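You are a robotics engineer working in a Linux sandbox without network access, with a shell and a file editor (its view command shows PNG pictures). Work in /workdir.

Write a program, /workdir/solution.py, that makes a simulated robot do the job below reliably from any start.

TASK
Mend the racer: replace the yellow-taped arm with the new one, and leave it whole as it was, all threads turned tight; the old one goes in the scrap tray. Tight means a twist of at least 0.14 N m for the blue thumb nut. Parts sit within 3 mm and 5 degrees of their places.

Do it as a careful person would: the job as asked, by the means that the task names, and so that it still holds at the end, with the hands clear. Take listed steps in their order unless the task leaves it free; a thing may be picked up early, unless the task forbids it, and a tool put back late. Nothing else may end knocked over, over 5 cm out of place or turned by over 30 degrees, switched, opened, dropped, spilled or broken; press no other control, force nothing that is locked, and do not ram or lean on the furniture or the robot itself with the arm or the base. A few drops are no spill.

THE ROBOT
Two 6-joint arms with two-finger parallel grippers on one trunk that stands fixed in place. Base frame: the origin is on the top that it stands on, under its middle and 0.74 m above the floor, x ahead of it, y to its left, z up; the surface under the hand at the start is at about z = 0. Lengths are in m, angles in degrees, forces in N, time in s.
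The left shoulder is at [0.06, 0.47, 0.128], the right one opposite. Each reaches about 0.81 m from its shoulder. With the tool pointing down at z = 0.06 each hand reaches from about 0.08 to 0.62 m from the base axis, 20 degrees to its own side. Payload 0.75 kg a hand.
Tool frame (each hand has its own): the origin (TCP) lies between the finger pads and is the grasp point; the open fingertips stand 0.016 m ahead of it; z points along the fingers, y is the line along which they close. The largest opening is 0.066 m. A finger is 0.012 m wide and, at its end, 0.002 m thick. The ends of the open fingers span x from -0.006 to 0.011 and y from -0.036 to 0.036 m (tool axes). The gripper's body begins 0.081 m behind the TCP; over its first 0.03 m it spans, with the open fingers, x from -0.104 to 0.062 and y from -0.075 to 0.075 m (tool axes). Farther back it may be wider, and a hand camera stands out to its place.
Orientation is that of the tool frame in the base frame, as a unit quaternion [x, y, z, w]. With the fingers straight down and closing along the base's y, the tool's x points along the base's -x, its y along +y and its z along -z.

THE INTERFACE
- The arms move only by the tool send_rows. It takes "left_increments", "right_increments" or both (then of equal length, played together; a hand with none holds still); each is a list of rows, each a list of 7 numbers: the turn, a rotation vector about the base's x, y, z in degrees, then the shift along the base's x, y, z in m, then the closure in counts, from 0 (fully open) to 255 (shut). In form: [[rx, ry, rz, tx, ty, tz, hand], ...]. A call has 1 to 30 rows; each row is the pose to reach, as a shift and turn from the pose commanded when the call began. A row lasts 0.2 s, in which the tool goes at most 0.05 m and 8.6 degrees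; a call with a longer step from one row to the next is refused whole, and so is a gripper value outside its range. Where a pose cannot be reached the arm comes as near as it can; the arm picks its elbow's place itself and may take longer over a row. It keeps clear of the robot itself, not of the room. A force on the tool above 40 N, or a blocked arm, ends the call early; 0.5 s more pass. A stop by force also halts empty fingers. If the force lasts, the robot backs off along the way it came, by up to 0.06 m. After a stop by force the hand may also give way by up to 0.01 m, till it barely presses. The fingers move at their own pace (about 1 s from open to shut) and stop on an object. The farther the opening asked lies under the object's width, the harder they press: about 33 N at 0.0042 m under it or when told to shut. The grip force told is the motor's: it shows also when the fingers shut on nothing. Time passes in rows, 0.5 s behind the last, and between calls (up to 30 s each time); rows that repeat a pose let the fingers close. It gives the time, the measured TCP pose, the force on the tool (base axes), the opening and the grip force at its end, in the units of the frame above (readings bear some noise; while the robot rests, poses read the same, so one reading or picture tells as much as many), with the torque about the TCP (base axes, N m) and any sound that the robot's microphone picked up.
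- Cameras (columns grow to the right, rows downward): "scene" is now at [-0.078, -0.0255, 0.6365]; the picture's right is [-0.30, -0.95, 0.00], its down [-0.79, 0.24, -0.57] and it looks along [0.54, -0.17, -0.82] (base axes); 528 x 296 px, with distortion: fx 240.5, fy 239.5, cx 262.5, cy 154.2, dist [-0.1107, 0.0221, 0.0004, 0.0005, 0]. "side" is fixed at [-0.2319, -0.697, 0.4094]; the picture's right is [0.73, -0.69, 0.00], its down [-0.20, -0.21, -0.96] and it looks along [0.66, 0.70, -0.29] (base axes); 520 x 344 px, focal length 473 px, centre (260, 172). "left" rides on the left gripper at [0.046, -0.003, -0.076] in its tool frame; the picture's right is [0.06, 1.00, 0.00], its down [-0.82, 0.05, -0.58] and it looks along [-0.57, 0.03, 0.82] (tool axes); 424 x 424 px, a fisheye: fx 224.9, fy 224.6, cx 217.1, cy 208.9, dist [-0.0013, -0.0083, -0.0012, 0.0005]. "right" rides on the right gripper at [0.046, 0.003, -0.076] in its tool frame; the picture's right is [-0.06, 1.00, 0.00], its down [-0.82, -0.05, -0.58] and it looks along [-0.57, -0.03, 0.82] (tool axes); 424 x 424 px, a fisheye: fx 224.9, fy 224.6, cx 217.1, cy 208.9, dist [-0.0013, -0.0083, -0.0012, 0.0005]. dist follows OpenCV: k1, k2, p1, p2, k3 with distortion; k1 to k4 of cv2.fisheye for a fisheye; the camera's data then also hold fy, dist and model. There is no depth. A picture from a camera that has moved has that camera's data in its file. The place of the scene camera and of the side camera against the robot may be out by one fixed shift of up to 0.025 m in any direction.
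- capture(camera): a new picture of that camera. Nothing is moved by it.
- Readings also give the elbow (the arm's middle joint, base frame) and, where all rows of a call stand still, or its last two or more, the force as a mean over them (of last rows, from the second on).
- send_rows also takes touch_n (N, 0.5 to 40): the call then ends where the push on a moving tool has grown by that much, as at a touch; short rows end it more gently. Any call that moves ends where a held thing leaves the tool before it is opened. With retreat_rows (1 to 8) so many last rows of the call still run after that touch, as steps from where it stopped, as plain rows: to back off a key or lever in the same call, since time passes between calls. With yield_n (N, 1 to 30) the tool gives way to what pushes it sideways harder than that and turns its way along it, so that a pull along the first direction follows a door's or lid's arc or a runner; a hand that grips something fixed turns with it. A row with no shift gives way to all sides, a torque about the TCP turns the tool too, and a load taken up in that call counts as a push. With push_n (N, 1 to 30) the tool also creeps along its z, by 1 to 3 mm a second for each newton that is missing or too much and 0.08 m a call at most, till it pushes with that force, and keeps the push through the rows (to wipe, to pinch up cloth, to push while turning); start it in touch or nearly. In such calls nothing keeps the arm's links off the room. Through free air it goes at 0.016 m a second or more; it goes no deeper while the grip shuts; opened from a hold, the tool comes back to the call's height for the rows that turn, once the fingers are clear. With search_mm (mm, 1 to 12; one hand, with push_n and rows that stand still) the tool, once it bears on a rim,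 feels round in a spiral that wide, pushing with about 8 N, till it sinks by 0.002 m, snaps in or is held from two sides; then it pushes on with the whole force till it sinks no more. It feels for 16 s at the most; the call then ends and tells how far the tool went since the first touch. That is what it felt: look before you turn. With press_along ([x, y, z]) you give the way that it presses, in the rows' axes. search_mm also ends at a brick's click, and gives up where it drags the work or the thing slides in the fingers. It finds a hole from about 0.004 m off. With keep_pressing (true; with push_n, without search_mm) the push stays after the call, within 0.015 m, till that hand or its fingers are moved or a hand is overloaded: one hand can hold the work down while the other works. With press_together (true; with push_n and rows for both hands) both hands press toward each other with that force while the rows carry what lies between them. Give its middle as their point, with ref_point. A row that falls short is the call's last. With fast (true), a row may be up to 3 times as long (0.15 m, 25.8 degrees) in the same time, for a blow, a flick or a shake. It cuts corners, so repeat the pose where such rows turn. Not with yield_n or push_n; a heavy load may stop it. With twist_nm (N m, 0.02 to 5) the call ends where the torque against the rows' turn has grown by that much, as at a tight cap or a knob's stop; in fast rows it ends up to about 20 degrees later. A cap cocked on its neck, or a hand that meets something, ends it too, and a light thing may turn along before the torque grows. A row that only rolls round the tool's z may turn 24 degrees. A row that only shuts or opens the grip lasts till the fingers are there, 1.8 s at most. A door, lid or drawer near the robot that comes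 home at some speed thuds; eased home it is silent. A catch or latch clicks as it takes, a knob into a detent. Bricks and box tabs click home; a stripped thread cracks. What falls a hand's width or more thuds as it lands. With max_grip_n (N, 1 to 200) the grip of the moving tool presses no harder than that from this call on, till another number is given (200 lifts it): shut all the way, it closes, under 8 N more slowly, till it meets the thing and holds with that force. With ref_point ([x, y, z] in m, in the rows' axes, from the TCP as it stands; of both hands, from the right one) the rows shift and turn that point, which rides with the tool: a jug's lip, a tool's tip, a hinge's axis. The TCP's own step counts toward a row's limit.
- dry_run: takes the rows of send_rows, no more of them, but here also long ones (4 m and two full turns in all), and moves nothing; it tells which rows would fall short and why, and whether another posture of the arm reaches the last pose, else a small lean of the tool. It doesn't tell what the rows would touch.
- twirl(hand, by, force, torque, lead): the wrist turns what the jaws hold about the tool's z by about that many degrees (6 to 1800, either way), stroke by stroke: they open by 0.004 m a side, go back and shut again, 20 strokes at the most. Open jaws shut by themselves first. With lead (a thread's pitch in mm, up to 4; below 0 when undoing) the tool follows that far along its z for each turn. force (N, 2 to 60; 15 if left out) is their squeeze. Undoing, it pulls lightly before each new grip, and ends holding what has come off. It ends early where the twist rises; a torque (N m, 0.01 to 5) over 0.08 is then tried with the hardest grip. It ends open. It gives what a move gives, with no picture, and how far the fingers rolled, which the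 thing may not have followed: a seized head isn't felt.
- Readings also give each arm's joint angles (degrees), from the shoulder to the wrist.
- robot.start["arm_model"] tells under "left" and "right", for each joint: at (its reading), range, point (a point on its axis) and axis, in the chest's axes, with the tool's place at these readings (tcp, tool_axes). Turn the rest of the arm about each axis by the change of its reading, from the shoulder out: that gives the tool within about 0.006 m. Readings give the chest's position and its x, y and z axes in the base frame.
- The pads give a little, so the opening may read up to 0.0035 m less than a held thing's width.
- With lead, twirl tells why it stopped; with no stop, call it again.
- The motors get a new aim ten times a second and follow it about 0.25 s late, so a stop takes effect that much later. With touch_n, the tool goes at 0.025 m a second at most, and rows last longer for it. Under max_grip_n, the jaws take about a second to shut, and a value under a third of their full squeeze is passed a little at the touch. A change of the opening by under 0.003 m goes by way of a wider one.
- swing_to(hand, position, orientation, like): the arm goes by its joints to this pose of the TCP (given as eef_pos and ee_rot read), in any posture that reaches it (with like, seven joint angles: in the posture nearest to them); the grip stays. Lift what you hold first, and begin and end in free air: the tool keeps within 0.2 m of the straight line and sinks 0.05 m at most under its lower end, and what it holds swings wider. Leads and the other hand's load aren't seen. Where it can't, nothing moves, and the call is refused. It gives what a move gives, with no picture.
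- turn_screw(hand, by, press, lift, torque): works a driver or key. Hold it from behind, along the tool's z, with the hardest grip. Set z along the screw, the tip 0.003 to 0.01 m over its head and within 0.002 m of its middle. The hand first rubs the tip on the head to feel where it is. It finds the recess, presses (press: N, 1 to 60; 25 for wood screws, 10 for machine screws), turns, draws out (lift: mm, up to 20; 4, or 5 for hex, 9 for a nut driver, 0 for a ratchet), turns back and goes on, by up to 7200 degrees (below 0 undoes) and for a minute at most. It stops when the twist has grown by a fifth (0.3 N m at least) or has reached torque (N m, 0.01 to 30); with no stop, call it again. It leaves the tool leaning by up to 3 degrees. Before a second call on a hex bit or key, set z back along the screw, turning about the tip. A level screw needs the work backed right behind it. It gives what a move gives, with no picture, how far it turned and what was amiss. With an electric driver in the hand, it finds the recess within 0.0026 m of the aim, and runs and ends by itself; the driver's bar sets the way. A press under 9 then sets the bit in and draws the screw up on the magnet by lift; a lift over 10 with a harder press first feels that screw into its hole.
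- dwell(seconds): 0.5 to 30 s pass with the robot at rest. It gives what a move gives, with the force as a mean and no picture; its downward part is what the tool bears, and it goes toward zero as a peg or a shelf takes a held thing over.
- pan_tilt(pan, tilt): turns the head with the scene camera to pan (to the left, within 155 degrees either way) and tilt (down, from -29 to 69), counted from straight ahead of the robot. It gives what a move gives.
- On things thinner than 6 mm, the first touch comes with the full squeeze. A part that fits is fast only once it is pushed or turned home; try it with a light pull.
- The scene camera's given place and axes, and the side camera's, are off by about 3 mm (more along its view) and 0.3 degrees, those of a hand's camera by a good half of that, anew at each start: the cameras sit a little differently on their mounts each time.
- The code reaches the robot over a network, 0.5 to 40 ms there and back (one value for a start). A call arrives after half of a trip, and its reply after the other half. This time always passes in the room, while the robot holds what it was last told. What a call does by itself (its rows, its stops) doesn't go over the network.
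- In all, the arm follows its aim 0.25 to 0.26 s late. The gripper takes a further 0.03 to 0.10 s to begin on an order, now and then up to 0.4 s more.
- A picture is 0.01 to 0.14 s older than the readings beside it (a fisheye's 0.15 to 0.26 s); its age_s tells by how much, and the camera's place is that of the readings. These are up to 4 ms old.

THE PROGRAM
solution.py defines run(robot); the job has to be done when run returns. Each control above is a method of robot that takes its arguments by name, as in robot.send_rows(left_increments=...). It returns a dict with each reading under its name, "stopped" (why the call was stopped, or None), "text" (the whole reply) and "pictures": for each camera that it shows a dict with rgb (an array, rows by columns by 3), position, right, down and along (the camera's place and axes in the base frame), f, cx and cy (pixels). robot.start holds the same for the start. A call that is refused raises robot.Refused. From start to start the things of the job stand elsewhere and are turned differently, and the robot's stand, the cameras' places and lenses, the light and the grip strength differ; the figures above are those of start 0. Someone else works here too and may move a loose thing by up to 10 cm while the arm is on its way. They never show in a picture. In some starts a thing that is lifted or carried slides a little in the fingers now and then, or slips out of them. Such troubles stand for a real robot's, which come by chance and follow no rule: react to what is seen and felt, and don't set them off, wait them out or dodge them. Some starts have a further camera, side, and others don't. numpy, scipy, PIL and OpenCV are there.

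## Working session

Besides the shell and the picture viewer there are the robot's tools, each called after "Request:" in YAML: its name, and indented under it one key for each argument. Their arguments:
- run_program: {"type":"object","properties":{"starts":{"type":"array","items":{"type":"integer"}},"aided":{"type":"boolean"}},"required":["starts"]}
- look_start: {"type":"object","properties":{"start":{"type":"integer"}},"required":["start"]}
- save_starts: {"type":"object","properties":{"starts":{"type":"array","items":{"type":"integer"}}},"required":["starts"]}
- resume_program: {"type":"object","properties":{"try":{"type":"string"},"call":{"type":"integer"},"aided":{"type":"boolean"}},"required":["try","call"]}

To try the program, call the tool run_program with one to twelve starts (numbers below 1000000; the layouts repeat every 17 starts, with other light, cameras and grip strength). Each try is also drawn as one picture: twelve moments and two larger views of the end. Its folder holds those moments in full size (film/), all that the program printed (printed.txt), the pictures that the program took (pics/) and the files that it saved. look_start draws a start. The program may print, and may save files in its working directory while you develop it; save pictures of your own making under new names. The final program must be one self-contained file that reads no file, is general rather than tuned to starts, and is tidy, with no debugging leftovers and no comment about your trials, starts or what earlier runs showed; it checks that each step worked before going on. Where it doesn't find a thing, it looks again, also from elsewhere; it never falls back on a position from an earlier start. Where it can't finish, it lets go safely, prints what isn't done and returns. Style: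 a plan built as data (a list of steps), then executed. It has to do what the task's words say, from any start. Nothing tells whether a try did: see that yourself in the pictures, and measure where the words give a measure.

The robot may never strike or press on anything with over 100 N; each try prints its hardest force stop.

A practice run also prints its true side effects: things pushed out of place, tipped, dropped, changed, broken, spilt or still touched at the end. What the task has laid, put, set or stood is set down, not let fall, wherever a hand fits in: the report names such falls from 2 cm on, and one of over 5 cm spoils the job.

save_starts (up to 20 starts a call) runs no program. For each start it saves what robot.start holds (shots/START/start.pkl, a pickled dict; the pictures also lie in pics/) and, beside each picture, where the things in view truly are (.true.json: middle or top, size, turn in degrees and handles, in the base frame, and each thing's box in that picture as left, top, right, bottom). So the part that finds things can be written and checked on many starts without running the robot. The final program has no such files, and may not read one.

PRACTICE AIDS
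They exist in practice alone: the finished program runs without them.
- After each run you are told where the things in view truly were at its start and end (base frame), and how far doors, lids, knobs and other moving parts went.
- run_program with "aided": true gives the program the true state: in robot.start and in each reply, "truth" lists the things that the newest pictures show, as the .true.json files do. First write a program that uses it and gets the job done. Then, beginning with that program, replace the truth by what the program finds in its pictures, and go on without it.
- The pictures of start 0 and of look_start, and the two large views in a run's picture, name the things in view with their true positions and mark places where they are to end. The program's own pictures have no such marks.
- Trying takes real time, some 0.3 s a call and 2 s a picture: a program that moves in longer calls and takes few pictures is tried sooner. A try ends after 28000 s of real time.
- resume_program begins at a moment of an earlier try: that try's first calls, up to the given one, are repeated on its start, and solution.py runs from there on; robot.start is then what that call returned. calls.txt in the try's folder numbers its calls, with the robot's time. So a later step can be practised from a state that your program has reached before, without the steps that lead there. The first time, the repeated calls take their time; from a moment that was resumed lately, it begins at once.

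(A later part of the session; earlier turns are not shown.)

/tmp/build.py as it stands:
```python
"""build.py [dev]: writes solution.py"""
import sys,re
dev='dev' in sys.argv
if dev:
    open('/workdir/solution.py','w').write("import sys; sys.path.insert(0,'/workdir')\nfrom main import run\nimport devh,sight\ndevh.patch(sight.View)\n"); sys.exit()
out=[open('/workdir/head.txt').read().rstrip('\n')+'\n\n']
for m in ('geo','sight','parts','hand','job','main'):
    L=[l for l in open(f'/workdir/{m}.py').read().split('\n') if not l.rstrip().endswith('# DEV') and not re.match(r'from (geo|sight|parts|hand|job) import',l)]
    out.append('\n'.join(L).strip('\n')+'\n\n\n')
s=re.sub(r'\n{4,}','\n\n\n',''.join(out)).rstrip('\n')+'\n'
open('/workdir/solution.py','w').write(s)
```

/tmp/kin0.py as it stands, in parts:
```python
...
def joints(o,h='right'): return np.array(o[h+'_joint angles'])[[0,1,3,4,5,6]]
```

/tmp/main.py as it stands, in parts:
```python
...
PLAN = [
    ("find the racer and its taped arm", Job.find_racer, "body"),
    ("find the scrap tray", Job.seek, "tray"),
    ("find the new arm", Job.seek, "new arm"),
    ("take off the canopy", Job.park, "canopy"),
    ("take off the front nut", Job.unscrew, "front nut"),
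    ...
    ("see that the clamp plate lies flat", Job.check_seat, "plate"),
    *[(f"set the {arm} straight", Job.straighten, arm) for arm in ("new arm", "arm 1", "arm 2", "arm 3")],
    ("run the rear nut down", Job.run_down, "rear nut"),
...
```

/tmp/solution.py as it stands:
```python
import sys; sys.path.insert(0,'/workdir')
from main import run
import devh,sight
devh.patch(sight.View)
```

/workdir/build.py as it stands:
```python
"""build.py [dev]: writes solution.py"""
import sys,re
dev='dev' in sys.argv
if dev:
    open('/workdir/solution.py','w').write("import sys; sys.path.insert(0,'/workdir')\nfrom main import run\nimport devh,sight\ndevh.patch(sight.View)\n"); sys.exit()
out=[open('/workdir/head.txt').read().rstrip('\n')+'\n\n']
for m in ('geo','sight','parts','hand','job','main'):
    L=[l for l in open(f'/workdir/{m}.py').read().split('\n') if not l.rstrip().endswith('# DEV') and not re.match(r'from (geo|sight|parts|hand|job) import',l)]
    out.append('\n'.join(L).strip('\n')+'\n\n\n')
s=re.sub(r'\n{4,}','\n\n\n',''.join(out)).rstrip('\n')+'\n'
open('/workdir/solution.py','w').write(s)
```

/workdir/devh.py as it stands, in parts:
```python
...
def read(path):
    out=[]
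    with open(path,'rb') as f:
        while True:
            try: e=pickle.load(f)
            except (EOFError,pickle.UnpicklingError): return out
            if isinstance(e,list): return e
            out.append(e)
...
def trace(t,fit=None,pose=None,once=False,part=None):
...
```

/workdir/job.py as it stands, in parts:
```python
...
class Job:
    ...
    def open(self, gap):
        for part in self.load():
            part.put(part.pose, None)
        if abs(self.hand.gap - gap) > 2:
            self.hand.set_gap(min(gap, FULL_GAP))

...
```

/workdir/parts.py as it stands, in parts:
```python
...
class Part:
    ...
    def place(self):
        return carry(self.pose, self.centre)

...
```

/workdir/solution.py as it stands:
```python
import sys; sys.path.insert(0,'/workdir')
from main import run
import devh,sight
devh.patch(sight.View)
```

```bash
cd /workdir && sed -n 451,890p job.py
```

```text
        if not -4.5 < self.hand.gap - part.grip.width < 2:
            part.sure = part.base is self.body
            part.not_at += [part.place] * (self.hand.gap < 1 and not part.sure)
            raise Trouble(f"the fingers did not close on the {part.name}")

    def approach(self, part, pose):
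        """Chooses the hand and the grip for a part that stays at this pose."""
        if not self.body.sure:
            self.inspect()
        way = self.route(part, pose, [pose], True)
        if way is None:
            raise Trouble(f"no hand gets at the {part.name}")
        self.use(way[0])
        part.grip = way[1]

    def reach_for(self, part, seat=None):
        """Brings the open fingers around the part, or around its seat on the racer, looking at it on the way."""
        grip, width = part.grip.pose, part.grip.width
        rooms = [room for room in (18, 10) if room < part.size / 2
                 and self.clearance(carry(part.pose @ grip, gripper_points(width + room)), part) > 2]
        self.travel(part.pose @ grip @ shift(z=-BACK))
        self.open(width + max(rooms, default=5))
        for back in (20, 0):
            if not self.track(self.look(), part) and part.base is None:
                part.sure = False
                raise Trouble(f"the {part.name} is not where it was")
            pose = part.pose if seat is None else self.body.pose @ seat
            self.settle(pose @ grip @ shift(z=-back), 1.2 + back / 10)

    def check_hold(self, part):
        """Looks where the part sits in the fingers; it may have slid or turned there."""
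        hand, before = self.hand, part.pose
        view = self.look()
        if not self.holds(part):
            raise Trouble(f"the {part.name} has slipped out of the fingers")
        others, axes = self.scene(part), hand.pose[:3, :3]
        fit = view.fit(part.solids, before, others, part.play, axes, WIDE)
        trace(part.name, fit, before, part=part)  # DEV
        if fit.share < (0.55 if part.small else 0.75):
            pads, centre = hand.pose @ shift(3, 0, 12), before @ shift(*part.grip.centre)
            guesses = [pads @ shift(x, 0, z) @ turn("y", a) @ inv(pads) @ before for x, z in ((0, 0), (-5, 0), (5, 0), (0, 5))
                       for a in ([0] if part.small else [0, -15, 15, -35, 35])]
            guesses += [centre @ turn("z", a) @ inv(centre) @ before for a in range(-60, 61, 12) if not part.small]
            spread = [2, 1, 2, 0.3, 0.3, 0.3] if part.small else [4, 1, 4, 3, 10, 8]
            other = max((view.fit(part.solids, guess, others, spread, axes, WIDE) for guess in guesses),
                        key=lambda fit: fit.share * fit.count)
            trace("hold", other, before, part=part)  # DEV
            if other.share > fit.share + 0.1 and other.count > 1.2 * fit.count:
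                fit = other
        if fit.share > 0.45:
            part.put(fit.pose, hand)
        if np.linalg.norm(carry(part.pose, part.points) - carry(before, part.points), axis=1).max() > 6:
            raise Trouble(f"the {part.name} has slid in the fingers")
        return view

    def lift(self, part):
        """Lifts the gripped part straight off what it sits on."""
        on_racer = np.linalg.norm(part.place - carry(self.body.pose @ part.seat, part.centre)) < 30
        part.put(part.pose, self.hand)
        if part.small:
            self.track(self.look(), part, [2, 2, 0.3, 0.3, 0.3, 0.3])
        self.go(shift(z=part.entry + 8 if on_racer else 12) @ self.hand.pose, 6)
        self.check_hold(part)

    def set_down(self, part, goal, into=None):
        """Lowers the held part onto the board, or into the tray if that is still where it was seen."""
        self.travel(shift(z=35) @ goal @ inv(part.local))
        view = self.check_hold(part)
        if into:
            before = into.pose
            into.sure = self.track(view, into, [4, 4, 1, 0.5, 0.5, 4])
            if not into.sure:
                raise Trouble(f"the {into.name} is not where it was")
            goal = shift(*(into.pose - before)[:2, 3]) @ goal
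        self.settle(shift(z=9) @ goal @ inv(part.local), 2)
        self.go(shift(z=-2) @ goal @ inv(part.local), 5, learn=False)
        pose = part.pose
        if part.tips and 30 < tilt(goal) < 85:
            self.lay_flat(part, goal)
            pose = part.sunk(pose)
        if tilt(pose) < 25:
            pose = turn("z", heading(pose)) @ part.rests[0]
            pose = shift(*(part.place - carry(pose, part.centre))) @ pose
        self.let_go(part, shift(z=part.lowest(goal) - part.lowest(pose)) @ pose, None)

    def lay_flat(self, part, goal):
        """Lowers a long part that stands on its end, so that the board turns it between the pads."""
        tool, centre = goal @ inv(part.local), carry(goal, part.grip.centre)
        if abs(tool[2, 1]) < 0.3:
            self.hand.set_gap(0, max_grip_n=GENTLE)
            for sunk, upright in ((0.35, 0), (0.6, 0.3), (0.85, 0.8)):
                way = carry(part.sunk(goal, sunk), part.grip.centre) - centre
                self.go(shift(*way) @ righted(tool @ DOWN, centre, upright) @ DOWN, 6, learn=False)

    def let_go(self, part, pose, base):
        """Opens, draws back and looks whether the part has stayed at about this pose."""
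        part.put(pose, base)
        self.open(part.grip.width + 14)
        self.go(self.hand.pose @ shift(z=-32), 12)
        self.hand.regain()
        part.sure = self.track(self.look(), part)

    def recover(self):
        """After a trouble: shuns the pose it came at, finds out whether the fingers still hold their part, and draws back."""
        hand = self.hand
        self.shunned += sorted(self.planned, key=lambda pose: apart(pose, hand.pose))[:1]
        for part in self.load():
            if not self.holds(part):
                part.put(part.pose, None)
                part.sure = False
        if not self.load() and hand.closure == 255:
            self.open(hand.gap + 10)
        if hand.pose[2, 3] < 100:
            self.go(self.raised(hand.pose, self.headroom() - hand.pose[2, 3] - 30), 8)
        hand.regain()

    # Steps

    def seek(self, part):
        """Finds a loose thing beside the racer."""
        side = 160 if part.name == "tray" else -190
        self.look_at(self.body.place + [-90, side, 0], 200)
        self.find(part, self.body.place + [30, side, 0])

    def relay(self, part, goals, fussy):
        """A route to a stop on the board from which the part gets on to the goals, by as few more stops as can be."""
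        left = [stop for rest in part.rests for stop in self.free_poses(part, rest, range(0, 360, 30), self.body.place, 36)]
        for more in range(3):
            leads_on = [self.route(part, stop, goals[:72], fussy and not more, 6) is not None for stop in left]
            goals, left = ([stop for stop, good in zip(left, leads_on) if good == kind] for kind in (True, False))
            goals += [stop @ tip for stop in goals if tilt(stop) < 5 for tip in part.tips]
            if way := self.route(part, part.pose, [goal @ spin for spin in part.spins for goal in goals], False):
                return way
        return None

    def drag(self, part):
        """Sets shut fingertips on a part that no grip gets at, and draws it toward the open."""
        def room(tool, way):
            fingers = [carry(shift(*share * way) @ tool, gripper_points(0)) for share in (0, 1)]
            return (min(self.clearance(points, part, limit=4) for points in fingers)
                    + sum(self.clearance(outline + share * way, part, limit=8) for share in (0.3, 0.6, 1)) / 3)

        part.sure, outline = False, carry(part.pose, part.points)
        tops = seen_from_above(part.solids, part.pose, 12)[0]
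        tools = [shift(*top) @ turn("z", yaw) @ DOWN @ shift(-3, 0, 4 - TIP) for top in tops for yaw in (-90, -45, 0, 45, 90)]
        tools = [tool for tool in tools if self.can_stand(self.hand, shift(z=60) @ tool, 0, 2, part)]
        ways = 30 * np.c_[disc(1, 12), np.zeros(12)]
        if not tools:
            raise Trouble(f"no hand gets at the {part.name}")
        tool, way = max(((tool, way) for tool in tools for way in ways), key=lambda option: room(*option))
        trace(f"drag {unstep(tool @ DOWN).round()} {way.round()} {room(tool, way):.1f}")  # DEV
        self.travel(shift(z=30) @ tool)
        self.hand.set_gap(0, max_grip_n=GENTLE)
        self.settle(shift(z=9) @ tool)
        for goal in (tool, shift(*way) @ tool, shift(*way[:2], 30) @ tool):
            self.go(goal, 6, learn=False)

    def refresh(self, part):
        """Makes sure of where the racer and a part are before the hand goes for it."""
        if not self.body.sure and not self.load():
            self.inspect()
        if part.small and part.base is None and part.sure:
            part.sure = self.gauge(part)
        if not part.sure:
            self.find(part, part.place)

    def take(self, part, goals, fussy=True):
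        """Gets the part into the fingers so that it can be put at one of the goals, and returns that goal."""
        for _ in range(7):
            held = part.base is self.hand
            self.refresh(part)
            places = goals()
            way = self.route(part, None if held else part.pose, places, fussy)
            devh.snapshot(self, part, way)  # DEV
            if held and way is None:
                self.put_aside(part)
                continue
            if way is None and (detour := self.relay(part, places, fussy)) is None:
                if part.base is self.body:
                    break
                self.drag(part)
                continue
            hand, grip, goal = way or detour
            self.planned = [part.pose @ grip.pose, goal @ grip.pose]
            trace(f"take {part.name} {hand.side} {way is None} {grip.width} {unstep(part.pose @ grip.pose @ DOWN).round()} {unstep(goal @ grip.pose @ DOWN).round()} t{tilt(goal):.0f}")  # DEV
            if not held:
                self.use(hand)
                part.grip = grip
                self.reach_for(part)
                self.shut(part)
                self.lift(part)
            if way:
                return goal
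            self.set_down(part, goal)
        raise Trouble(f"no grip takes the {part.name} to its place")

    def put_aside(self, part):
        """Lays the held part on the board: upright if the grip allows it, else as it hangs in the fingers."""
        way = self.route(part, None, self.parking(part), False)
        if way:
            return self.set_down(part, way[2])
        tool = turn("z", heading(self.hand.pose @ DOWN)) @ DOWN
        rest = shift(z=BOARD - min(part.lowest(tool @ part.local), -TIP - 2)) @ tool @ part.local
        goals = [goal for goal in self.free_poses(part, rest, [0], self.body.place) if self.hand.posture(goal @ inv(part.local)) is not None]
        if not goals:
            raise Trouble(f"there is no room to lay the {part.name} aside")
        self.set_down(part, goals[0])
        part.sure = False

    def park(self, part):
        """Takes a part and lays it aside on the board."""
        self.set_down(part, self.take(part, lambda: self.parking(part), False))

    def miss(self, part, seat):
        """How far the part's holes lie from their places."""
        off = carry(part.pose, part.holes) - carry(self.body.pose @ seat, part.holes)
        trace(f"miss {off.round(1).tolist()} f {self.hand.reply[self.hand.side + '_force']}", once=True)  # DEV
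        return off

    def line_up(self, part, seat, entry):
        """Holds the part over its pins so that a turn of the shoulder alone sinks it onto them; returns that turn."""
        hand = self.hand
        for attempt in range(20):
            self.check_hold(part)
            off = self.miss(part, seat).mean(0) - (0, 0, entry - 1)
            lever = carry(part.pose, part.holes).mean(0) - hand.pose[:3, 3]
            jacobian = hand.forward(hand.q + hand.offsets)[1]
            slopes = hand.stand[:3, :3] @ jacobian[:3] + np.radians(np.cross((hand.stand[:3, :3] @ jacobian[3:]).T, lever)).T
            sink = -np.eye(6)[1] / slopes[2, 1]
            beside = (off + slopes @ sink * off[2])[:2]
            askew = np.linalg.norm(np.ptp(self.miss(part, seat)[:, :2], axis=0))
            trace(f"beside {beside} askew {askew:.1f}")  # DEV
            if not 2 < off[2] < 7.5 or np.linalg.norm(beside) > 2.5 or askew > 1.4:
                self.go(shift(*-(slopes @ sink * 4.5)[:2], entry + 3.5) @ self.body.pose @ seat @ inv(part.local), 4)
            elif np.linalg.norm(beside) > part.leeway * (1 + attempt / 15):
                hand.nudge(np.r_[0, 0, 0, np.linalg.solve(slopes[:2, 3:5], -0.8 * beside), 0])
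            else:
                return sink * (off[2] + 4.5)
        raise Trouble(f"the {part.name} cannot be lined up")

    def insert(self, part, seat):
        """Lowers the held part onto its pins or studs; tells whether it went all the way."""
        entry = part.entry - seat[2, 3]
        self.hand.nudge(self.line_up(part, seat, entry))
        self.check_hold(part)
        if self.miss(part, seat)[:, 2].max() > entry - 1.5:
            return False
        for height in np.linspace(entry - 5, -1.5, int(entry / 8) + 2)[1:]:
            self.go(shift(z=height) @ self.body.pose @ seat @ inv(part.local), 3, learn=False)
            self.check_hold(part)
            if self.miss(part, seat)[:, 2].max() > max(height + 4, 2):
                return False
        return True

    def bring(self, part, seats):
        """Takes a part and lowers it onto one of these seats, without letting go; returns that seat."""
        goal = self.take(part, lambda: [self.body.pose @ seat for seat in seats])
        seat = min(seats, key=lambda seat: apart(goal, self.body.pose @ seat))
        for _ in range(3):
            self.travel(shift(z=part.entry + 12 - seat[2, 3]) @ self.body.pose @ seat @ inv(part.local))
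            self.hand.sounds.clear()
            if self.insert(part, seat):
                return seat
        self.go(shift(z=12) @ self.hand.pose, 6)
        self.put_aside(part)
        self.inspect()
        raise Trouble(f"the {part.name} does not go onto its place")

    def leave(self, part, seat):
        """Lets go of a part on the racer and sees that it stays on its seat."""
        self.let_go(part, self.body.pose @ seat, self.body)
        if not part.sure and not part.small:
            self.inspect()
        if not part.sure or np.abs(self.miss(part, seat)).max() > 3:
            part.put(part.pose, None)
            raise Trouble(f"the {part.name} has not stayed at its place")
        part.local = seat

    def check_seat(self, part):
        self.inspect()
        if not self.seated(part):
            raise Trouble(f"the {part.name} sits askew")

    def mount(self, part):
        """Puts an arm or the plate in its place, unless it sits there."""
        if not self.seated(part):
            self.leave(part, self.bring(part, [part.seat]))
            self.check_seat(part)

    def straighten(self, arm):
        """An arm has play on its pins till it is clamped. Fingers that close where its motor belongs set it straight."""
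        for _ in range(3):
            if abs(heading(inv(arm.seat) @ arm.local)) < 1.5:
                return
            self.approach(arm, self.body.pose @ arm.seat)
            self.reach_for(arm, arm.seat)
            self.shut(arm, GENTLE)
            self.let_go(arm, self.body.pose @ arm.seat, self.body)
            self.inspect()

    def snap_on(self, part):
        """Puts the canopy on and pushes till it is heard to snap."""
        if not self.seated(part):
            self.bring(part, [part.seat])
            for depth in (4, 7, 10, 13):
                if "snap" not in self.hand.sounds:
                    self.go(shift(z=-depth) @ self.body.pose @ inv(part.local), 3, learn=False)
            if "snap" not in self.hand.sounds:
                raise Trouble(f"the {part.name} does not snap on")
            self.leave(part, part.seat)
        self.check_seat(part)

    def start_nut(self, nut):
        """Sets a nut on the end of its stud's thread."""
        self.leave(nut, self.bring(nut, [nut.seat @ shift(z=THREAD) @ turn("z", a) for a in range(0, 360, 45)]))
        nut.rise = THREAD

    def over_stud(self, nut, roll, inset=1.0):
        """The tool's pose around a nut on its stud, with the wrist at this angle."""
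        yaw = heading(self.hand.pose @ DOWN) + self.hand.wrist - roll
        place = carry(self.body.pose @ nut.seat, (0, 0, 42.8 + TIP + nut.rise / 2))
        return shift(*place) @ turn("z", yaw) @ DOWN @ shift(-inset)

    def straddle(self, nut, roll):
        """Brings the open fingers down around a nut on its stud."""
        self.approach(nut, nut.pose)
        self.travel(nut.pose @ nut.grip.pose @ shift(z=-25))
        self.open(nut.grip.width + 6)
        self.hand.roll(roll - self.hand.wrist)
        self.look()
        self.settle(self.over_stud(nut, roll) @ shift(z=-12), 1.3)
        self.settle(self.over_stud(nut, roll), 2, 5)

    def regrip(self, nut, roll, force, inset=1.0):
        """Opens, rolls the wrist to this angle and takes the nut again; returns the rise at which it was seen."""
        hand = self.hand
        self.open(nut.grip.width + 6)
        if abs(hand.wrist - roll) > 5:
            hand.roll_to(self.over_stud(nut, roll, inset))
        nut.local = nut.seat @ shift(z=nut.rise)
        self.track(self.look(), nut)
        trace(f"height {nut.local[2, 3]:.2f} model {nut.rise:.2f}")  # DEV
        trace(f"regrip {error(self.over_stud(nut, roll, inset), hand.pose)[:3]}")  # DEV
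        self.settle(self.over_stud(nut, roll, inset), 1.4)
        self.shut(nut, force)
        return nut.local[2, 3]

    def stroke(self, nut, degrees, **options):
        """Turns the gripped nut along its thread; tells whether the whole stroke was made."""
        hand = self.hand
        before = hand.wrist
        whole = hand.roll(degrees, **options)
        trace(f"stroke {hand.wrist - before:.0f} gap {hand.gap:.1f} mz {hand.twist} {whole}")  # DEV
        if not self.holds(nut):
            raise Trouble(f"the fingers have slid off the {nut.name}")
        nut.rise = np.clip(nut.rise + PITCH * (before - hand.wrist) / 360, 0, THREAD)
        nut.local = nut.seat @ shift(z=nut.rise)
        return whole

    def unscrew(self, nut):
        """Turns a nut off its thread and lays it aside."""
        if nut.base is self.body:
            self.straddle(nut, STROKE / 2)
            seen = []
            while len(seen) * STROKE < 360 * (THREAD / PITCH + 1) or max(seen[-3:]) < min(seen[0], 1) + THREAD / 2:
                if len(seen) == 12:
                    raise Trouble(f"the {nut.name} does not come off")
                seen.append(self.regrip(nut, STROKE / 2, SQUEEZE if nut.rise else FIRM))
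                self.stroke(nut, -STROKE)
            self.lift(nut)
        self.park(nut)

    def run_down(self, nut, till=0.0):
        """Turns a nut till it bears on the plate, or till its rise is under the one given."""
        self.straddle(nut, -STROKE / 2)
        for _ in range(12):
            self.regrip(nut, -STROKE / 2, FIRM)
            bears = not self.stroke(nut, STROKE, twist_nm=0.06) and nut.rise < 2
            if bears or nut.rise < till:
                return self.let_go(nut, nut.pose, self.body)
        raise Trouble(f"the {nut.name} does not run down its stud")

    def run_on(self, nut):
        """Turns a nut on till about a turn is left, so that the plate lies loose and flat on the arms."""
        self.run_down(nut, PITCH)

    def tighten(self, nut):
        """Turns a nut on in small steps till the twist, less the wrist's own friction, is well over what is asked."""
        self.straddle(nut, -32)
        hand, twists = self.hand, [0, 0, 0]

        def small_step():
            hand.roll(8)
            return hand.twist

        def reached():
            return sorted(twists)[-3]

        friction = np.mean([small_step() for _ in range(6)])
        for _ in range(6):
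            self.regrip(nut, -32, HARDEST, inset=2.0)
            trace(f"yaw {devh.yaw(nut)}")  # DEV
            gripped = hand.pose[:2, 3]
            for _ in range(8):
                twists.append(small_step() - friction)
                if np.linalg.norm(hand.pose[:2, 3] - gripped) > 4 or reached() > 1.7 * TIGHT:
                    break
            trace(f"twists {friction:.3f} {np.round(twists[-8:], 2)} gap {hand.gap:.1f}")  # DEV
            if reached() > 1.7 * TIGHT:
                break
        self.let_go(nut, nut.pose, self.body)
        trace(f"yaw {devh.yaw(nut)}")  # DEV
        if reached() < 1.1 * TIGHT:
            raise Trouble(f"the {nut.name} does not get tight")

    def scrap(self, part):
        """Lays a part into the scrap tray."""
        tray = self.parts["tray"]
        if not tray.sure:
            for held in self.load():
                self.put_aside(held)
            self.find(tray, tray.place)
        floor = shift(z=4) @ level(tray.pose)
        goals = [floor @ shift(x) @ turn("z", yaw) @ shift(-carry(rest, part.centre)[0]) @ rest
                 for rest in part.rests[:2] for x in (0, -16, 16) for yaw in (0, 180, -12, 168, 12, 192)]
        self.set_down(part, self.take(part, lambda: goals, False), tray)
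        if not part.sure:
            self.find(part, part.place)
        if np.any(np.abs(carry(inv(tray.pose) @ part.pose, part.points)[:, :2]) > (86, 42)):
            raise Trouble(f"the {part.name} does not lie in the tray")

    def withdraw(self, _=None):
        """Lays down what is held and takes the hand away from the bench."""
        for part in self.load():
            self.put_aside(part)
        self.go_home()
```

```bash
cd /workdir && cat > head.txt <<'EOF'
"""Mends the racer: the taped arm goes into the scrap tray and the new arm takes its place.

PLAN, at the end of this file, lists the steps. Each one looks for itself whether it has worked, and is tried again if not.

Every part is modelled as a few convex solids. Its pose is found by fitting their outlines to the pictures of the hand
cameras. The racer also serves as the target on which an arm learns the offsets of its joints.

Lengths are in mm and angles in degrees; poses are 4 x 4 matrices. The racer's parts are modelled in the racer's own
frame (origin on the bench under its middle, x toward its tail), the arms along x.
"""
EOF
sed -i 's/(f"set the {arm} straight"/(f"set {arm} straight"/' main.py
grep -n "straight\|sits on" main.py
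python3 build.py && python3 -c "
import ast,sys
s=open('solution.py').read(); ast.parse(s); L=s.split('\n'); print(len(L), max(map(len,L)), sum(len(l)>130 for l in L)); print([l for l in L if 'devh' in l or 'trace(' in l])"
cp solution.py sol_try040.py
```

```text
13:    *[(f"see that {arm} sits on its pins", Job.mount, arm) for arm in ("arm 1", "arm 2", "arm 3")],
20:    *[(f"set {arm} straight", Job.straighten, arm) for arm in ("new arm", "arm 1", "arm 2", "arm 3")],
1733 141 5
[]
```

Request:
run_program:
  starts: [3001,3002,3003,3004]

```text
start 3001: the program ran to its end; ended at 1206 s after 673 calls; force stops 0; side effects: none; picture: runs/040_start3001/film.png
truly, at the start (base frame, m): arm middle [0.377, -0.172, 0.038], turned -45.0 degrees; arm middle [0.377, -0.078, 0.038], turned 45.0 degrees; arm middle [0.283, -0.078, 0.038], turned 135.0 degrees; arm middle [0.118, -0.08, 0.021], turned 57.0 degrees; silver clamp plate middle [0.33, -0.125, 0.041], turned -90.0 degrees; orange canopy middle [0.33, -0.125, 0.051], turned -90.0 degrees; yellow-taped arm middle [0.283, -0.172, 0.038], turned -135.0 degrees; scrap top [0.42, 0.08, 0.013], turned -90.0 degrees; racer body middle [0.334, -0.125, 0.034], turned -90.0 degrees; scrap tray middle [0.42, 0.08, 0.023], turned -90.0 degrees; green repair board middle [0.33, -0.125, 0.014], turned -90.0 degrees; racer leaflet middle [0.587, -0.138, 0.133], turned -90.0 degrees; blue wire reel middle [0.699, -0.485, 0.377], turned 90.0 degrees; landing pad middle [0.366, 0.37, 0.001], its own corners [[0.209, 0.537, 0.001], [0.205, 0.21, 0.001], [0.535, 0.212, 0.001], [0.425, 0.393, 0.001]], 88% lying open
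truly, at the end (base frame, m): arm middle [0.376, -0.173, 0.038], turned -45.0 degrees; arm middle [0.376, -0.078, 0.038], turned 45.0 degrees; arm middle [0.282, -0.077, 0.038], turned 134.0 degrees; arm middle [0.281, -0.171, 0.038], turned -136.0 degrees; silver clamp plate middle [0.329, -0.125, 0.041], turned -91.0 degrees; orange canopy middle [0.329, -0.125, 0.051], turned -91.0 degrees; yellow-taped arm middle [0.419, 0.067, 0.034], turned -96.0 degrees; scrap top [0.42, 0.08, 0.013], turned -90.0 degrees; landing pad middle [0.366, 0.37, 0.001], its own corners [[0.209, 0.537, 0.001], [0.205, 0.21, 0.001], [0.535, 0.212, 0.001], [0.425, 0.393, 0.001]], 88% lying open; racer body middle [0.333, -0.125, 0.034], turned -91.0 degrees; green repair board middle [0.33, -0.125, 0.014], turned -90.0 degrees; scrap tray middle [0.42, 0.08, 0.023], turned -90.0 degrees
The racer is mended.

start 3002: the program ran to its end; ended at 1183 s after 659 calls; force stops 0; side effects: none; picture: runs/040_start3002/film.png
truly, at the start (base frame, m): arm middle [0.377, -0.122, 0.038], turned -45.0 degrees; arm middle [0.377, -0.027, 0.038], turned 45.0 degrees; arm middle [0.283, -0.028, 0.038], turned 135.0 degrees; arm middle [0.4, -0.38, 0.026], turned 37.0 degrees; silver clamp plate middle [0.33, -0.075, 0.041], turned -90.0 degrees; orange canopy middle [0.33, -0.075, 0.051], turned -90.0 degrees; yellow-taped arm middle [0.283, -0.122, 0.038], turned -135.0 degrees; scrap top [0.42, 0.13, 0.013], turned -90.0 degrees; scrap tray middle [0.42, 0.13, 0.023], turned -90.0 degrees; racer body middle [0.334, -0.075, 0.034], turned -90.0 degrees; green repair board middle [0.33, -0.075, 0.014], turned -90.0 degrees; racer leaflet middle [0.583, -0.049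, 0.133], turned -90.0 degrees; landing pad middle [0.366, 0.42, 0.001], its own corners [[0.208, 0.587, 0.001], [0.205, 0.26, 0.001], [0.535, 0.262, 0.001], [0.425, 0.443, 0.001]], 88% lying open; blue wire reel middle [0.699, -0.435, 0.377], turned 90.0 degrees
truly, at the end (base frame, m): arm middle [0.377, -0.123, 0.038], turned -45.0 degrees; arm middle [0.377, -0.028, 0.038], turned 46.0 degrees; arm middle [0.283, -0.027, 0.038], turned 135.0 degrees; arm middle [0.282, -0.121, 0.038], turned -135.0 degrees; silver clamp plate middle [0.329, -0.074, 0.041], turned -91.0 degrees; orange canopy middle [0.33, -0.075, 0.051], turned -91.0 degrees; yellow-taped arm middle [0.42, 0.119, 0.034], turned -97.0 degrees; scrap top [0.42, 0.13, 0.013], turned -90.0 degrees; landing pad middle [0.366, 0.42, 0.001], its own corners [[0.208, 0.587, 0.001], [0.205, 0.26, 0.001], [0.535, 0.262, 0.001], [0.425, 0.443, 0.001]], 88% lying open; scrap tray middle [0.42, 0.13, 0.023], turned -90.0 degrees; racer body middle [0.334, -0.075, 0.034], turned -91.0 degrees; green repair board middle [0.33, -0.075, 0.014], turned -90.0 degrees
The racer is mended.

start 3003: the program ran to its end; ended at 1155 s after 643 calls; force stops 0; side effects: none; picture: runs/040_start3003/film.png
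truly, at the start (base frame, m): arm middle [0.377, -0.122, 0.038], turned -45.0 degrees; arm middle [0.377, -0.028, 0.038], turned 45.0 degrees; arm middle [0.283, -0.028, 0.038], turned 135.0 degrees; arm middle [0.376, -0.32, 0.03], turned -57.0 degrees; silver clamp plate middle [0.33, -0.075, 0.041], turned -90.0 degrees; orange canopy middle [0.33, -0.075, 0.051], turned -90.0 degrees; yellow-taped arm middle [0.283, -0.122, 0.038], turned -135.0 degrees; scrap top [0.42, 0.13, 0.013], turned -90.0 degrees; racer body middle [0.334, -0.075, 0.034], turned -90.0 degrees; green repair board middle [0.33, -0.075, 0.014], turned -90.0 degrees; racer leaflet middle [0.609, -0.174, 0.133], turned -89.0 degrees; scrap tray middle [0.42, 0.13, 0.023], turned -90.0 degrees; blue wire reel middle [0.699, -0.435, 0.377], turned 90.0 degrees; landing pad middle [0.366, 0.42, 0.001], its own corners [[0.209, 0.587, 0.001], [0.205, 0.26, 0.001], [0.535, 0.262, 0.001], [0.425, 0.443, 0.001]], 88% lying open
truly, at the end (base frame, m): arm middle [0.377, -0.123, 0.038], turned -45.0 degrees; arm middle [0.377, -0.028, 0.038], turned 46.0 degrees; arm middle [0.282, -0.028, 0.038], turned 135.0 degrees; arm middle [0.282, -0.122, 0.038], turned -135.0 degrees; silver clamp plate middle [0.329, -0.075, 0.041], turned -91.0 degrees; orange canopy middle [0.329, -0.075, 0.051], turned -90.0 degrees; yellow-taped arm middle [0.416, 0.116, 0.034], turned -94.0 degrees; scrap top [0.42, 0.13, 0.013], turned -90.0 degrees; landing pad middle [0.366, 0.42, 0.001], its own corners [[0.209, 0.587, 0.001], [0.205, 0.26, 0.001], [0.535, 0.262, 0.001], [0.425, 0.443, 0.001]], 88% lying open; scrap tray middle [0.42, 0.13, 0.023], turned -90.0 degrees; racer body middle [0.333, -0.075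, 0.034], turned -91.0 degrees; green repair board middle [0.329, -0.075, 0.014], turned -90.0 degrees
The racer is mended.

start 3004: the program ran to its end; ended at 1127 s after 642 calls; force stops 0; side effects: none; picture: runs/040_start3004/film.png
truly, at the start (base frame, m): arm middle [0.377, -0.172, 0.038], turned -45.0 degrees; arm middle [0.377, -0.078, 0.038], turned 45.0 degrees; arm middle [0.283, -0.078, 0.038], turned 135.0 degrees; arm middle [0.346, -0.393, 0.03], turned 144.0 degrees; silver clamp plate middle [0.33, -0.125, 0.041], turned -90.0 degrees; orange canopy middle [0.33, -0.125, 0.051], turned -90.0 degrees; yellow-taped arm middle [0.283, -0.172, 0.038], turned -135.0 degrees; scrap top [0.42, 0.08, 0.013], turned -90.0 degrees; racer body middle [0.334, -0.125, 0.034], turned -90.0 degrees; scrap tray middle [0.42, 0.08, 0.023], turned -90.0 degrees; green repair board middle [0.33, -0.125, 0.014], turned -90.0 degrees; racer leaflet middle [0.599, -0.16, 0.133], turned -93.0 degrees; blue wire reel middle [0.699, -0.485, 0.377], turned 90.0 degrees; landing pad middle [0.366, 0.37, 0.001], its own corners [[0.209, 0.537, 0.001], [0.205, 0.21, 0.001], [0.535, 0.212, 0.001], [0.425, 0.393, 0.001]], 88% lying open
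truly, at the end (base frame, m): arm middle [0.377, -0.173, 0.038], turned -44.0 degrees; arm middle [0.377, -0.077, 0.038], turned 46.0 degrees; arm middle [0.283, -0.077, 0.038], turned 134.0 degrees; arm middle [0.282, -0.172, 0.038], turned -135.0 degrees; silver clamp plate middle [0.329, -0.125, 0.041], turned -91.0 degrees; orange canopy middle [0.329, -0.125, 0.051], turned -90.0 degrees; yellow-taped arm middle [0.42, 0.1, 0.034], turned -97.0 degrees; scrap top [0.42, 0.08, 0.013], turned -90.0 degrees; landing pad middle [0.366, 0.37, 0.001], its own corners [[0.209, 0.537, 0.001], [0.205, 0.21, 0.001], [0.535, 0.212, 0.001], [0.425, 0.393, 0.001]], 88% lying open; racer body middle [0.334, -0.125, 0.034], turned -91.0 degrees; green repair board middle [0.33, -0.125, 0.014], turned -90.0 degrees; scrap tray middle [0.42, 0.08, 0.023], turned -90.0 degrees
The racer is mended.
```

```bash
cd /workdir && cp solution.py sol_fallback2.py && mkdir -p bak040 && cp geo.py sight.py parts.py hand.py job.py main.py head.txt bak040/ && ls runs/040_start3001 && cat tn.py ta.py
```

```text
calls.txt
film
film.png
pics
printed.txt
solution.py
"""tn.py run: true total turn of the nuts since they were set on, twist reached"""
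import glob,numpy as np,sys
from devh import read
for d in sorted(glob.glob(f'runs/{sys.argv[1]}*')):
    L=read(d+'/log.pkl'); T=open(d+'/trace.txt').read().split('\n'); out=[]
    for nm,x in (('front',.286),('rear',.374)):
        a=[int(l.split()[0]) for l in T if f'=== set the {nm} nut' in l]
        if not a: continue
        tot=0; last=None; cmd=0; q0=None; marks=[]
        cks={int(l.split()[0]):l for l in T if '===' in l and nm in l and int(l.split()[0])>a[0]}
        for e in L:
            if e['n']<a[0]-1: continue
            if e['kind']=='send_rows':
                s='right' if 'right_increments' in e['k'] else 'left'; q=e['o'][s+'_joint angles'][6]
                if q0 is not None and e['k'][s+'_increments'][-1][6]==255 and abs(e['o'][s+'_eef_pos'][0]-x)<.02: cmd+=abs(q-q0)
                q0=q
            if e['kind']=='shot' and e.get('truth'):
                t=[t for t in e['truth'] if 'nut' in t['name'] and abs(t['centre'][0]-x)<.012 and t['centre'][2]>.04]
                if t:
                    if last is not None: dy=last-t[0]['yaw']; tot+=dy+360*round((cmd-dy)/360)
                    last=t[0]['yaw']; cmd=0; z=t[0]['centre'][2]
            if e['n'] in cks: marks.append(int(tot))
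        out.append(f'{nm} {marks}')
    print(d[5:],*out)
"""ta.py run: yaw of the mounted arms and plate at each checkpoint"""
import sys,re,glob,numpy as np
from devh import read
for d in sorted(glob.glob(f'/workdir/runs/{sys.argv[1]}*')):
    L=read(d+'/log.pkl'); cks=[(int(l.split()[0]),l.split('=== ')[1].strip()) for l in open(d+'/trace.txt') if '===' in l and 'see that arm' not in l and 'find' not in l]
    print('##',d.split('/')[-1]); out=[]
    S=[e for e in L if e['kind']=='shot' and e.get('truth')]
    for n,w in cks:
        e=[e for e in S if e['n']<=n][-1]
        A={}
        for t in e['truth']:
            if t['name'].endswith('arm') and 'centre' in t and abs(t['centre'][2]-.038)<.002 and abs(abs(t['centre'][0]-.33)-.047)<.012: A[int(round((t['yaw']-45)/90))%4]=int((t['yaw']-45+45)%90-45)
        out.append(''.join(w2[0] for w2 in w.split())+':'+','.join(str(A.get(k,'.')) for k in range(4)))
    print(' '.join(out))
```

View /workdir/runs/040_start3001/film.png

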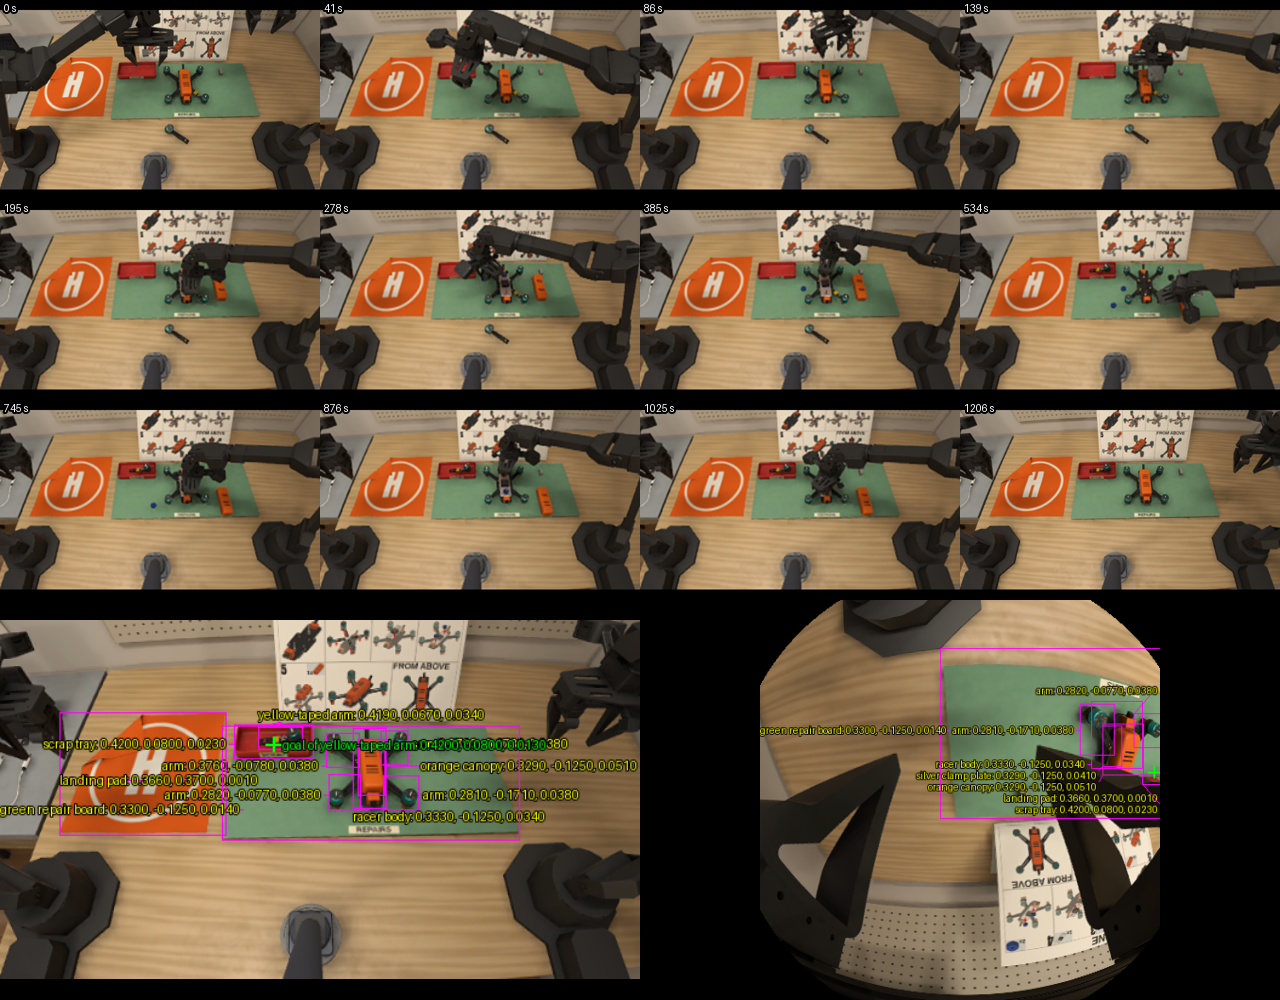

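```bash
cd /workdir && cat inject.txt; python3 build.py dev; cat sm.sh
```

```text
#!/bin/bash
# sm.sh run : troubles and stops, compact
for d in /workdir/runs/$1*; do echo "## $(basename $d)"; grep "TROUBLE\|cpu\| ! \|Error" $d/trace.txt | grep -v "heard: pop\|torque grew\|N.\]$" | sed 's/send_rows//; s/TROUBLE //; s/  */ /g' | awk '{k=$0; sub(/^ *[0-9]+ [0-9.]+ /,"",k); if(k!=p){ if(c>1) printf " x%d",c; printf "%s%s %s", (p?"\n":""), $1, substr(k,1,110); c=1} else c++; p=k} END{print ""}'; done
```

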